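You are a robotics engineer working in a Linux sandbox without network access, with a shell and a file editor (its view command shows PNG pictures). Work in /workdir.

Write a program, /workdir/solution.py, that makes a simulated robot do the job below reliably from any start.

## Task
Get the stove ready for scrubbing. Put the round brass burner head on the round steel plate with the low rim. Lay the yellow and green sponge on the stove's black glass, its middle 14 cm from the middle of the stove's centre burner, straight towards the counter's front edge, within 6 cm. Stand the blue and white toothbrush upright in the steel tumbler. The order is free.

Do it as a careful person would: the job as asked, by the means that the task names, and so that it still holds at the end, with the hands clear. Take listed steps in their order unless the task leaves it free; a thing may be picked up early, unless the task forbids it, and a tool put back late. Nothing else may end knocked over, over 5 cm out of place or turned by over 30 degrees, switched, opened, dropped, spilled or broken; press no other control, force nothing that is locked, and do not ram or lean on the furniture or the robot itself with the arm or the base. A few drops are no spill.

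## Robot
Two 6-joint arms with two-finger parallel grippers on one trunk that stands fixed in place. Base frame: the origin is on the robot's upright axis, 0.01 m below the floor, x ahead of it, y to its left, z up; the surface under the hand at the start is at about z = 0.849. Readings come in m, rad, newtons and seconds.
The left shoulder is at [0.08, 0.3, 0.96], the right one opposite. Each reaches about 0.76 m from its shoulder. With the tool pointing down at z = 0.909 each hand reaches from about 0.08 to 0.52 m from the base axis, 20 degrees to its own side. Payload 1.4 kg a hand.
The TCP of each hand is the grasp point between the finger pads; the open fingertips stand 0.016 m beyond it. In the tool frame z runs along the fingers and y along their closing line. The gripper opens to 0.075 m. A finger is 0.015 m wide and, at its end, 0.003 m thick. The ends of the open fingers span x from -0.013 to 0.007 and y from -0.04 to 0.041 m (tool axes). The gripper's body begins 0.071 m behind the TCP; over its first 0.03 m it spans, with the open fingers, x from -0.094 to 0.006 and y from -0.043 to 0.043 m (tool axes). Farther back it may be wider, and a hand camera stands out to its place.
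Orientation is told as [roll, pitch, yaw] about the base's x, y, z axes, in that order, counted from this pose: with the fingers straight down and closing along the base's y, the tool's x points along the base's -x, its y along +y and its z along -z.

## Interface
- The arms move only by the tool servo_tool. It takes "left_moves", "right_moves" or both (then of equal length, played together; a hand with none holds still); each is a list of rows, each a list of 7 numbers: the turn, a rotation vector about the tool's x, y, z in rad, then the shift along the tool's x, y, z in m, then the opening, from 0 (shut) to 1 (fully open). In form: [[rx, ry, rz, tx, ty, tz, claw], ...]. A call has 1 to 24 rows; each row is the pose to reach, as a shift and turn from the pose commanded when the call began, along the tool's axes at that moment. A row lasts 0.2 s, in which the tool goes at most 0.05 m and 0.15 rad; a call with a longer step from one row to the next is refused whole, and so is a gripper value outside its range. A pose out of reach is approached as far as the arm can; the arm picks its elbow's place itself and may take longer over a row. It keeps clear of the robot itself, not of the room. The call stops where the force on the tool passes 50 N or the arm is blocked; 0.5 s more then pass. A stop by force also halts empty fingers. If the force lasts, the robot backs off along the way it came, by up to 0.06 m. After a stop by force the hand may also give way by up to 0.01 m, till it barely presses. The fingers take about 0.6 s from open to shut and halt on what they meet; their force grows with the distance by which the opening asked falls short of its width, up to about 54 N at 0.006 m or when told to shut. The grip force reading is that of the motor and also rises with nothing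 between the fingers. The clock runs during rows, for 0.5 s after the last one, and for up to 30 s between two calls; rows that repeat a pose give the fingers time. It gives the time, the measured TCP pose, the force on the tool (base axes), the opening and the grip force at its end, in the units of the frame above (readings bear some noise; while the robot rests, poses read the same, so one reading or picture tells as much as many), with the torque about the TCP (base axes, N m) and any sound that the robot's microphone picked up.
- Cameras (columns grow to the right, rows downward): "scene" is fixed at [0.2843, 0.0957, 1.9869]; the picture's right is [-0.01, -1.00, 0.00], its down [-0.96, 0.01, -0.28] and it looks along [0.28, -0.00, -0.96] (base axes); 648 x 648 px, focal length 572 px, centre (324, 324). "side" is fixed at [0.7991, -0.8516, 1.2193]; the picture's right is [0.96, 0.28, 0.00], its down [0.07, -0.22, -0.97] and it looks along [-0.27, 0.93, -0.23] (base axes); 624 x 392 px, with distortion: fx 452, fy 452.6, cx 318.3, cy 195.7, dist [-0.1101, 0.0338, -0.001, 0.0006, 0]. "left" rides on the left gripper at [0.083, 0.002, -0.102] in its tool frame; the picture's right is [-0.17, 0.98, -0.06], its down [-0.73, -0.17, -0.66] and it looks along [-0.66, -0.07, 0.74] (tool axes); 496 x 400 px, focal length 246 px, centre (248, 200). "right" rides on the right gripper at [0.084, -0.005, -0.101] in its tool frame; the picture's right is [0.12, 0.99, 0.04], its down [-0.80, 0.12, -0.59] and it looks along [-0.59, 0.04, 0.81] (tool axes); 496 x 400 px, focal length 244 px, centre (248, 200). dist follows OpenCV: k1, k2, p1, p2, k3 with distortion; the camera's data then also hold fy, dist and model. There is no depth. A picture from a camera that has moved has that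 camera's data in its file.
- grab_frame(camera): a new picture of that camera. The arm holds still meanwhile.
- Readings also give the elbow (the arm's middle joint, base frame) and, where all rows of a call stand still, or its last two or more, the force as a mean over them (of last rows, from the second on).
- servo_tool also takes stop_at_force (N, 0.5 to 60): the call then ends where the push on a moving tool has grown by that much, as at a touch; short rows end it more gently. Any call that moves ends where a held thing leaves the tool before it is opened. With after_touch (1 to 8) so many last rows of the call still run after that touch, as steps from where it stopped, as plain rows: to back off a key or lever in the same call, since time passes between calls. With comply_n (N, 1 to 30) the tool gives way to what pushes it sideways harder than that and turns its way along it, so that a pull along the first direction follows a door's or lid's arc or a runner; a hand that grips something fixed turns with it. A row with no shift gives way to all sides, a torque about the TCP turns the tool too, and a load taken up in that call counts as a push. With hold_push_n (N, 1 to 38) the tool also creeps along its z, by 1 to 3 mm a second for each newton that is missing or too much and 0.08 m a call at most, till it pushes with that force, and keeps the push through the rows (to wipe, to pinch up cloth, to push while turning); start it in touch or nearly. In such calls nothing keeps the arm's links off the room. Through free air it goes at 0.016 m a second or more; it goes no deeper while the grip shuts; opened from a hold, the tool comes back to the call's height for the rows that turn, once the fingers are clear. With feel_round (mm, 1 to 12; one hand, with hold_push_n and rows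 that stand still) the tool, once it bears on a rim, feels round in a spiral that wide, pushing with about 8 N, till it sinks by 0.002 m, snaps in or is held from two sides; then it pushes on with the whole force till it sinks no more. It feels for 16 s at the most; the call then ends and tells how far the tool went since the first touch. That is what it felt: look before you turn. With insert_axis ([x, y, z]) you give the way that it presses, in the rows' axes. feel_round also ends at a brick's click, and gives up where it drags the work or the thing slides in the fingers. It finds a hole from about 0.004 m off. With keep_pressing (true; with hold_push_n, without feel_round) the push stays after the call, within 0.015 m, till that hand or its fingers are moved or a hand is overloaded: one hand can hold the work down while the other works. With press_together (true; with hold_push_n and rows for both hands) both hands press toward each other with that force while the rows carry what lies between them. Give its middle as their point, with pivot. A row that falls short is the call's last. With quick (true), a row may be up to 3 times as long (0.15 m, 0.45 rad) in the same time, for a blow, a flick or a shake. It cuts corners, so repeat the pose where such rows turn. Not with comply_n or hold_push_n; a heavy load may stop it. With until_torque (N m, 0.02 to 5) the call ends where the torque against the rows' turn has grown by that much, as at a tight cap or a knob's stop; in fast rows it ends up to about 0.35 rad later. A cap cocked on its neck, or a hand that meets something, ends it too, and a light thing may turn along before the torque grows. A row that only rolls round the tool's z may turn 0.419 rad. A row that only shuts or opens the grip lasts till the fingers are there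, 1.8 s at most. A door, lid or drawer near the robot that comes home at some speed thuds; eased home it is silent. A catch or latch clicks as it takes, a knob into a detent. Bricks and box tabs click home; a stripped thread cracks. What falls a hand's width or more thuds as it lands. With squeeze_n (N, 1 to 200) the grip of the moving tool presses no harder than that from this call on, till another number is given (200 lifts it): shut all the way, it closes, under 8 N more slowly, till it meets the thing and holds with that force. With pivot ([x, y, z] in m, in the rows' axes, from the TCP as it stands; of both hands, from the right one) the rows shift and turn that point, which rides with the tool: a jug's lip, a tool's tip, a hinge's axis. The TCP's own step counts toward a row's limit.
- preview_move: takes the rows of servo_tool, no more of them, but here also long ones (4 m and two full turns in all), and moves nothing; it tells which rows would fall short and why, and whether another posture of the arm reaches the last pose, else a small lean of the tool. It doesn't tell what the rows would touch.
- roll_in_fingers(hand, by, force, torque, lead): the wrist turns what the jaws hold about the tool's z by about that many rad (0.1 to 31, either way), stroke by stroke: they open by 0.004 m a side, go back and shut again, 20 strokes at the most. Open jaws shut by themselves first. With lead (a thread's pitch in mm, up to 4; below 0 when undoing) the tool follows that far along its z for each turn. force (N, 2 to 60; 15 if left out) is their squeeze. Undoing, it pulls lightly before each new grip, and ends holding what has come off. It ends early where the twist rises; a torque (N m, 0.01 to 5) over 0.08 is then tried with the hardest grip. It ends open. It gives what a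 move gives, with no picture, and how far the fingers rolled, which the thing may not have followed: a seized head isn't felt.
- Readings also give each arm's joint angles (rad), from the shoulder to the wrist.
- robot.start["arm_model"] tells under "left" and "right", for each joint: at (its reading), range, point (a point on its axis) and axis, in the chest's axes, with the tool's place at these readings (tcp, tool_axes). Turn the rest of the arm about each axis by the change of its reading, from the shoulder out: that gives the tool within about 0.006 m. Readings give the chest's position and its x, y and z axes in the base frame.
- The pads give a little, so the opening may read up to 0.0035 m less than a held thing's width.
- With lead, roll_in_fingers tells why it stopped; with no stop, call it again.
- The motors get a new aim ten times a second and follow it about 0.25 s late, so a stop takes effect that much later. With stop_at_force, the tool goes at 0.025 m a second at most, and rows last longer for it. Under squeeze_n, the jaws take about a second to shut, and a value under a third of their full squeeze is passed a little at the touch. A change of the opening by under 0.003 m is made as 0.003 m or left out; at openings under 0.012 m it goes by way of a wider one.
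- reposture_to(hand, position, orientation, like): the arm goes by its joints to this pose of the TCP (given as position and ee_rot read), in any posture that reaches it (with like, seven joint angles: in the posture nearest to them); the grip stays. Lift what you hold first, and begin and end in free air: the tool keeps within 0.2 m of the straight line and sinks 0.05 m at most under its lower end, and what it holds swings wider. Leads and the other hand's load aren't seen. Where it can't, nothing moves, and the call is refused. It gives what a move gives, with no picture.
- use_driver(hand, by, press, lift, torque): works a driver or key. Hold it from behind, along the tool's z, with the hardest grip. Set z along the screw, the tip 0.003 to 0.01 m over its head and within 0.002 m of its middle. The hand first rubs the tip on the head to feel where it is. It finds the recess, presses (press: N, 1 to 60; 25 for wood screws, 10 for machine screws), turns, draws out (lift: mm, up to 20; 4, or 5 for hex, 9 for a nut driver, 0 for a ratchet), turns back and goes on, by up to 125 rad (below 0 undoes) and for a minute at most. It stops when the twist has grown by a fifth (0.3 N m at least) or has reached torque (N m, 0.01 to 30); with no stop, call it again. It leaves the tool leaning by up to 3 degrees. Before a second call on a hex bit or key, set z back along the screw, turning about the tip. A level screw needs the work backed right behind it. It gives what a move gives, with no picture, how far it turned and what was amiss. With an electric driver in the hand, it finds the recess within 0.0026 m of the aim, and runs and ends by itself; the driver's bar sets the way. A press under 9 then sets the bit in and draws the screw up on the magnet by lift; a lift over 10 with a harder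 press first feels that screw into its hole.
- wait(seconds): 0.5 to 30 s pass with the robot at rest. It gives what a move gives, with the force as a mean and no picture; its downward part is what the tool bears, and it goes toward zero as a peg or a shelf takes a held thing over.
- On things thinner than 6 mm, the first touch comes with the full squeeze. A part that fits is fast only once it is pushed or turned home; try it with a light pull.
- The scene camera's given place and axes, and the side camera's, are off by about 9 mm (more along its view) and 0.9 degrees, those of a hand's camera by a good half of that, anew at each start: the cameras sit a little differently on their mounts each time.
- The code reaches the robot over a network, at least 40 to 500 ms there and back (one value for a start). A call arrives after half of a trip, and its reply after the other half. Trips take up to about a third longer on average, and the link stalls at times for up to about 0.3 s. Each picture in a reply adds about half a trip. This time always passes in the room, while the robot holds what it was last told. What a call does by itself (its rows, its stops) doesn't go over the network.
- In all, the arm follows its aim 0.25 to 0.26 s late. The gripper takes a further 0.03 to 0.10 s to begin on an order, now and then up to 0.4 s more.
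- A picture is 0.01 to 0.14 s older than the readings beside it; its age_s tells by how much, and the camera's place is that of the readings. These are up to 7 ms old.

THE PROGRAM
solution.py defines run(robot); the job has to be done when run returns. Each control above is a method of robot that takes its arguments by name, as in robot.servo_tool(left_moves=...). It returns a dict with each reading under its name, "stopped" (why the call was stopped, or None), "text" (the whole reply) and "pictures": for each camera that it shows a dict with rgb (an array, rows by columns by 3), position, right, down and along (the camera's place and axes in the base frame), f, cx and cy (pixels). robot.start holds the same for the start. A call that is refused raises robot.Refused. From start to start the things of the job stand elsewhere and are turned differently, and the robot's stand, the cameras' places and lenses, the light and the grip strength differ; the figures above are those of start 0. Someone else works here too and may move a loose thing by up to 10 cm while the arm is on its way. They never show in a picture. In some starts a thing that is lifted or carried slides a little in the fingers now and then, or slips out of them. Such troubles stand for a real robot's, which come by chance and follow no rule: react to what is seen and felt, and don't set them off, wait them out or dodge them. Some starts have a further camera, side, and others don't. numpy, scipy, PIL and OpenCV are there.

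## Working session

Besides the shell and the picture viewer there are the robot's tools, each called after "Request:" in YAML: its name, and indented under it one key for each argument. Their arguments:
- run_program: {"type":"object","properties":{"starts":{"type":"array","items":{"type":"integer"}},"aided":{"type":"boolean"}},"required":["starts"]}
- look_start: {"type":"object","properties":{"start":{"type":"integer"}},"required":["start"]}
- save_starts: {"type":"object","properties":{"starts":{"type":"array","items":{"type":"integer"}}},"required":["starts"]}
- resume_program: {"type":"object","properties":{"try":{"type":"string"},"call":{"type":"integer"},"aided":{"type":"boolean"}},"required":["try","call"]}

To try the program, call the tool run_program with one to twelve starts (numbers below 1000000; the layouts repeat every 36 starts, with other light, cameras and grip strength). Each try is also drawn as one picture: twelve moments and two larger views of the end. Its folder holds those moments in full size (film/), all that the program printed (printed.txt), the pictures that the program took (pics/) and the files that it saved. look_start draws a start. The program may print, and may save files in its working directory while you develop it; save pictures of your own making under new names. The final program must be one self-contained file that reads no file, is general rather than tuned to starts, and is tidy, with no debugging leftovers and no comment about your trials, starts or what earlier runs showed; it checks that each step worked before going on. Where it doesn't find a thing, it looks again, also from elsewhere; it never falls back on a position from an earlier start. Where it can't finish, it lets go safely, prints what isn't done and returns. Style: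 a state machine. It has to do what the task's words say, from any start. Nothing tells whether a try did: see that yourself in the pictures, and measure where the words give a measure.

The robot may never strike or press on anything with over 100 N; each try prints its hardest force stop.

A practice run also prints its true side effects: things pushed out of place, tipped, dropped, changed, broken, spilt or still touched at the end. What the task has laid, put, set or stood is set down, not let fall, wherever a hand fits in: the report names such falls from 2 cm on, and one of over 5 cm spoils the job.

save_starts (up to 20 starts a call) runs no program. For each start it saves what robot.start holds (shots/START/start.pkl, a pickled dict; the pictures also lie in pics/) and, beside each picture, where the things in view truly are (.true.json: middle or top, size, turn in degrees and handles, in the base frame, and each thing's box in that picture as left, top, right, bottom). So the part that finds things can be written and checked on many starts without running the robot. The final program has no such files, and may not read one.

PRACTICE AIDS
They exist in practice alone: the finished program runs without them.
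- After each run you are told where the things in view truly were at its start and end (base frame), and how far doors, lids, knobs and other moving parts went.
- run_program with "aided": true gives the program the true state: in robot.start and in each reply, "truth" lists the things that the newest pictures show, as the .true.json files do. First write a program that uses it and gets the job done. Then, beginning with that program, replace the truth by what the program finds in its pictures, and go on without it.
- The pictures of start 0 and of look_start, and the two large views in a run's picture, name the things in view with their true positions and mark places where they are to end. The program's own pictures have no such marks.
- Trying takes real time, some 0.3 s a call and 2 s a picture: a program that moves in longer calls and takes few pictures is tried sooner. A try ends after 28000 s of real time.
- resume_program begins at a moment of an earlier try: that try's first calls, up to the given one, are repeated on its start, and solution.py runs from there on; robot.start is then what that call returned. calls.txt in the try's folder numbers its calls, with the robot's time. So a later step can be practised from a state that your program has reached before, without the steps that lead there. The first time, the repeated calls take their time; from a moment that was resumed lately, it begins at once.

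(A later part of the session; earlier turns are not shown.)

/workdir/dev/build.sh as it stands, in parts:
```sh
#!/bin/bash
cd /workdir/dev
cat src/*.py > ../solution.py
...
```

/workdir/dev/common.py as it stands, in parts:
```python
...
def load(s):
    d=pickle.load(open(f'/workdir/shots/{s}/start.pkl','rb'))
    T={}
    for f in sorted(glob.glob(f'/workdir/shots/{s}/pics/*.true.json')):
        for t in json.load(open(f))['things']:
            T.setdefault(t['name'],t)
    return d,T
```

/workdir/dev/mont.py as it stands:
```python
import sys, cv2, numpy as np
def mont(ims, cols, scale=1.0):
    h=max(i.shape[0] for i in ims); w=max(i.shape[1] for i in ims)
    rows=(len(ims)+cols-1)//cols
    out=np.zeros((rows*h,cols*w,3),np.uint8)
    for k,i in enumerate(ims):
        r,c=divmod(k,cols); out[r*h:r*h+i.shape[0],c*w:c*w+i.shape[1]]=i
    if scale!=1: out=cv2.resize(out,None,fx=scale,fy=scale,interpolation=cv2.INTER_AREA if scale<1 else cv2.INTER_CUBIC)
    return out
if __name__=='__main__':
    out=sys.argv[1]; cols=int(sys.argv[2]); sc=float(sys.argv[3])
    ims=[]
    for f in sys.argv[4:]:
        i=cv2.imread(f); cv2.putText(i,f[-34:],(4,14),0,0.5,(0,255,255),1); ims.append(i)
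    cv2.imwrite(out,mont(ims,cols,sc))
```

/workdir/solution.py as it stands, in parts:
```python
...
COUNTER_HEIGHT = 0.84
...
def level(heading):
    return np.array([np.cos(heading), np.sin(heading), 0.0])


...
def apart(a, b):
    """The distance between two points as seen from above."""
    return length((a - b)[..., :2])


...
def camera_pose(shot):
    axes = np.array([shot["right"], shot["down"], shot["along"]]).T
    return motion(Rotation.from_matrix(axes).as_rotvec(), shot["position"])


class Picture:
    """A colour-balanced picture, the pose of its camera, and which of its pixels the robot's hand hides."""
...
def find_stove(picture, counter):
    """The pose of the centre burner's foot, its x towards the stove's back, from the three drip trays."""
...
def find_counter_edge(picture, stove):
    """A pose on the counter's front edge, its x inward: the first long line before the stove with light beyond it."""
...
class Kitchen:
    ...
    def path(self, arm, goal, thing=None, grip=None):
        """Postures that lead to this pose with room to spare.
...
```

View /workdir/runs/038_start206/film.png

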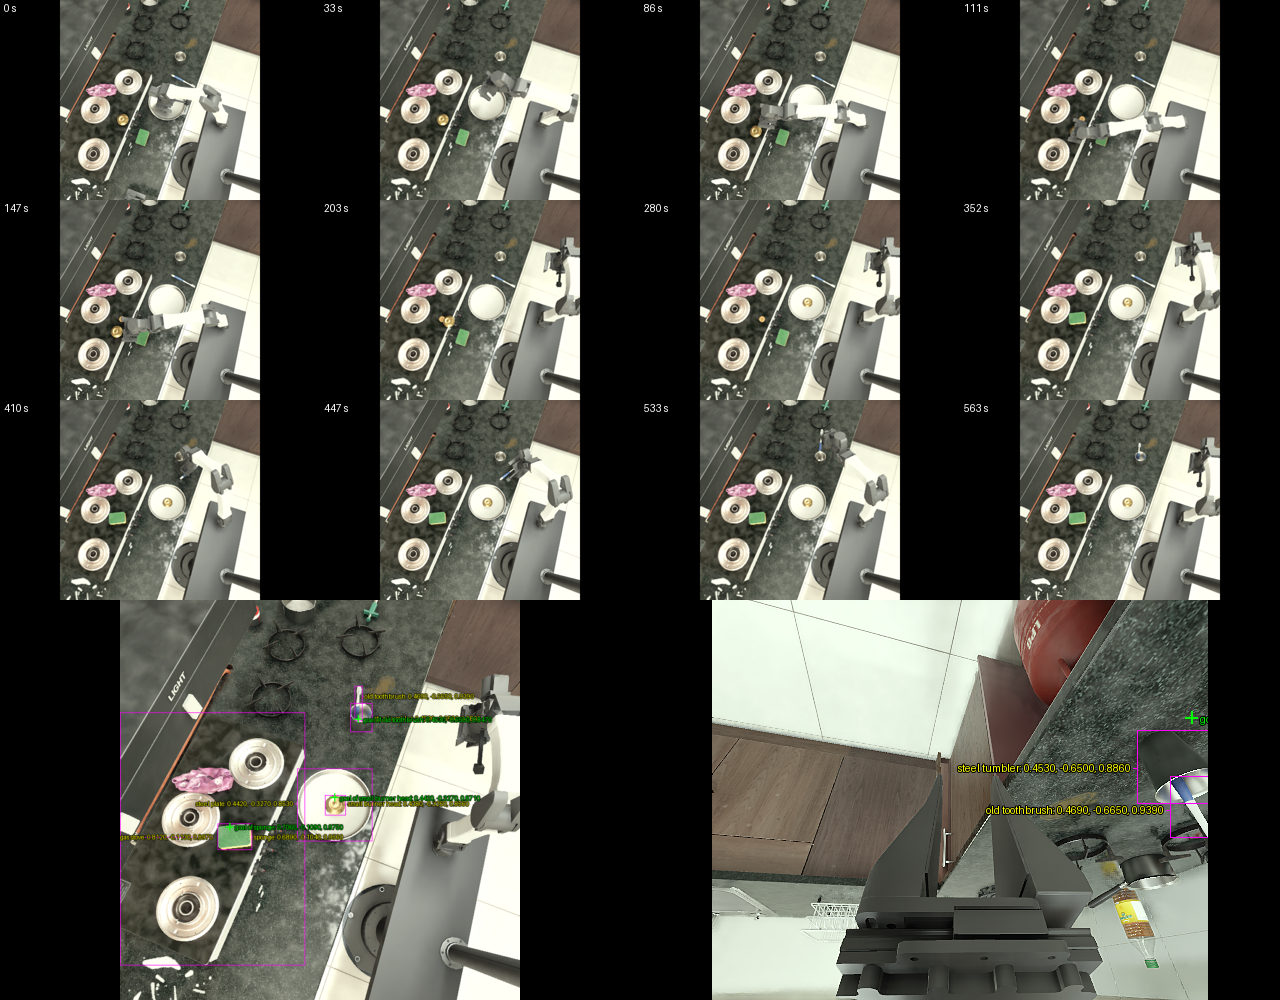

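```bash
cd /workdir/dev; cat > /tmp/m.py <<'E'
import sys,glob,json; sys.path.insert(0,'/workdir'); sys.path.insert(0,'/workdir/dev')
from solution import *
from mont import mont
D={200:(.892,.507,-73,.767,.502),201:(.855,.39,-85,.733,.391),202:(.878,.136,-85,.759,.128),203:(.885,.227,-83,.772,.219),204:(.871,.377,-96,.757,.39),205:(.94,.31,-82,.816,.314),206:(.812,-.113,-92,.689,-.104),207:(.882,-.027,-97,.752,-.025),208:(.798,.498,-86,.678,.487),209:(.889,.011,-94,.763,.028),210:(.81,.372,-92,.707,.377),211:(.866,.185,-86,.75,.173),212:(.847,.306,-84,.728,.291),213:(.926,.145,-108,.796,.153)}
for s,(x,y,a,sx,sy) in D.items():
    f=sorted(glob.glob(f'/workdir/runs/03[78]_start{s}/pics/*_scene.png'))[-1]
    shot=json.load(open(f[:-4]+'.json')); shot['rgb']=cv2.imread(f)[...,::-1].copy()
    p=Picture(shot,camera_pose(shot)); st=find_stove(p,COUNTER_HEIGHT); e=find_counter_edge(p,st)
    b=np.array([x,y,0])+level(np.radians(a+90))*.034
    print(s,'from burner %.0f mm, off goal %.0f mm'%(1000*apart(b,np.array([sx,sy,0])),1000*apart(b-e[:3,0]*.14,np.array([sx,sy,0]))))
ims=[]
for s,pick in((207,[-6,-5,-4,-3,-1]),(211,[-6,-5,-4,-3,-1]),(210,[-6,-5,-4,-3,-1])):
    fs=sorted(glob.glob(f'/workdir/runs/038_start{s}/pics/*_scene.png'))
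    for i in pick:
        im=cv2.resize(cv2.imread(fs[i]),(640,640)); cv2.putText(im,f'{s} {fs[i][-13:-10]}',(8,36),0,1.2,(0,255,255),2); ims.append(im)
cv2.imwrite('/workdir/dev/m2.png',mont(ims,5,0.5))
E
python3 /tmp/m.py; rm -rf /workdir/__pycache__
```

```text
200 from burner 158 mm, off goal 18 mm
201 from burner 156 mm, off goal 16 mm
202 from burner 153 mm, off goal 13 mm
203 from burner 147 mm, off goal 8 mm
204 from burner 149 mm, off goal 9 mm
205 from burner 158 mm, off goal 19 mm
206 from burner 157 mm, off goal 18 mm
207 from burner 164 mm, off goal 26 mm
208 from burner 154 mm, off goal 15 mm
209 from burner 161 mm, off goal 22 mm
210 from burner 137 mm, off goal 3 mm
211 from burner 151 mm, off goal 11 mm
212 from burner 154 mm, off goal 15 mm
213 from burner 163 mm, off goal 24 mm
```

View /workdir/dev/m2.png

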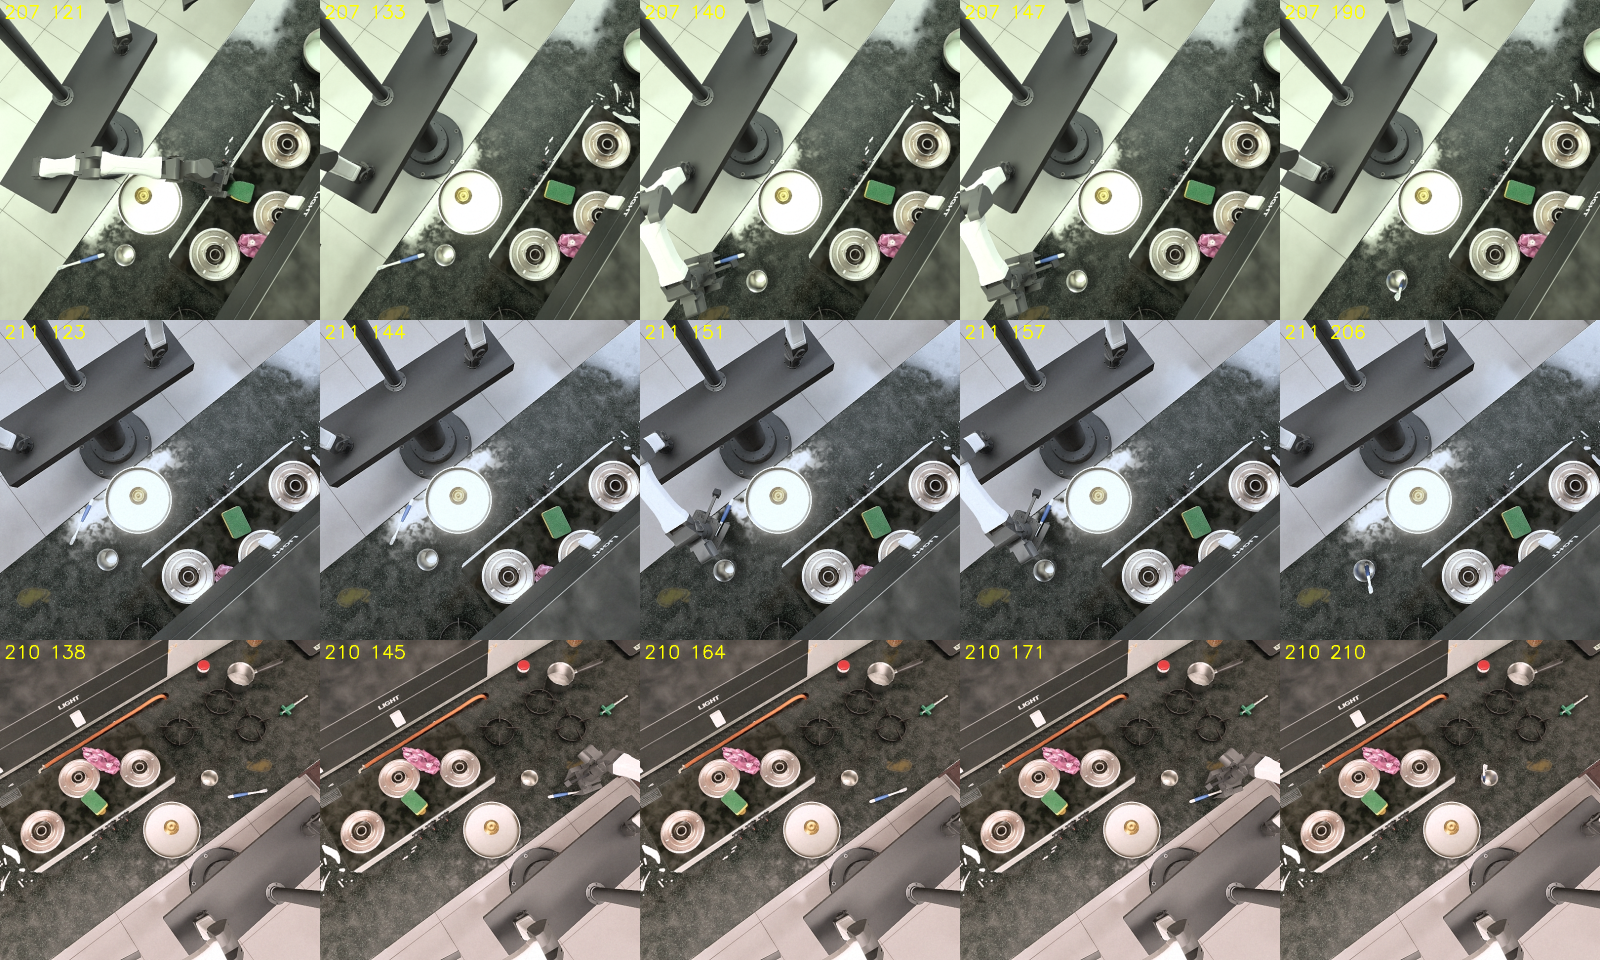

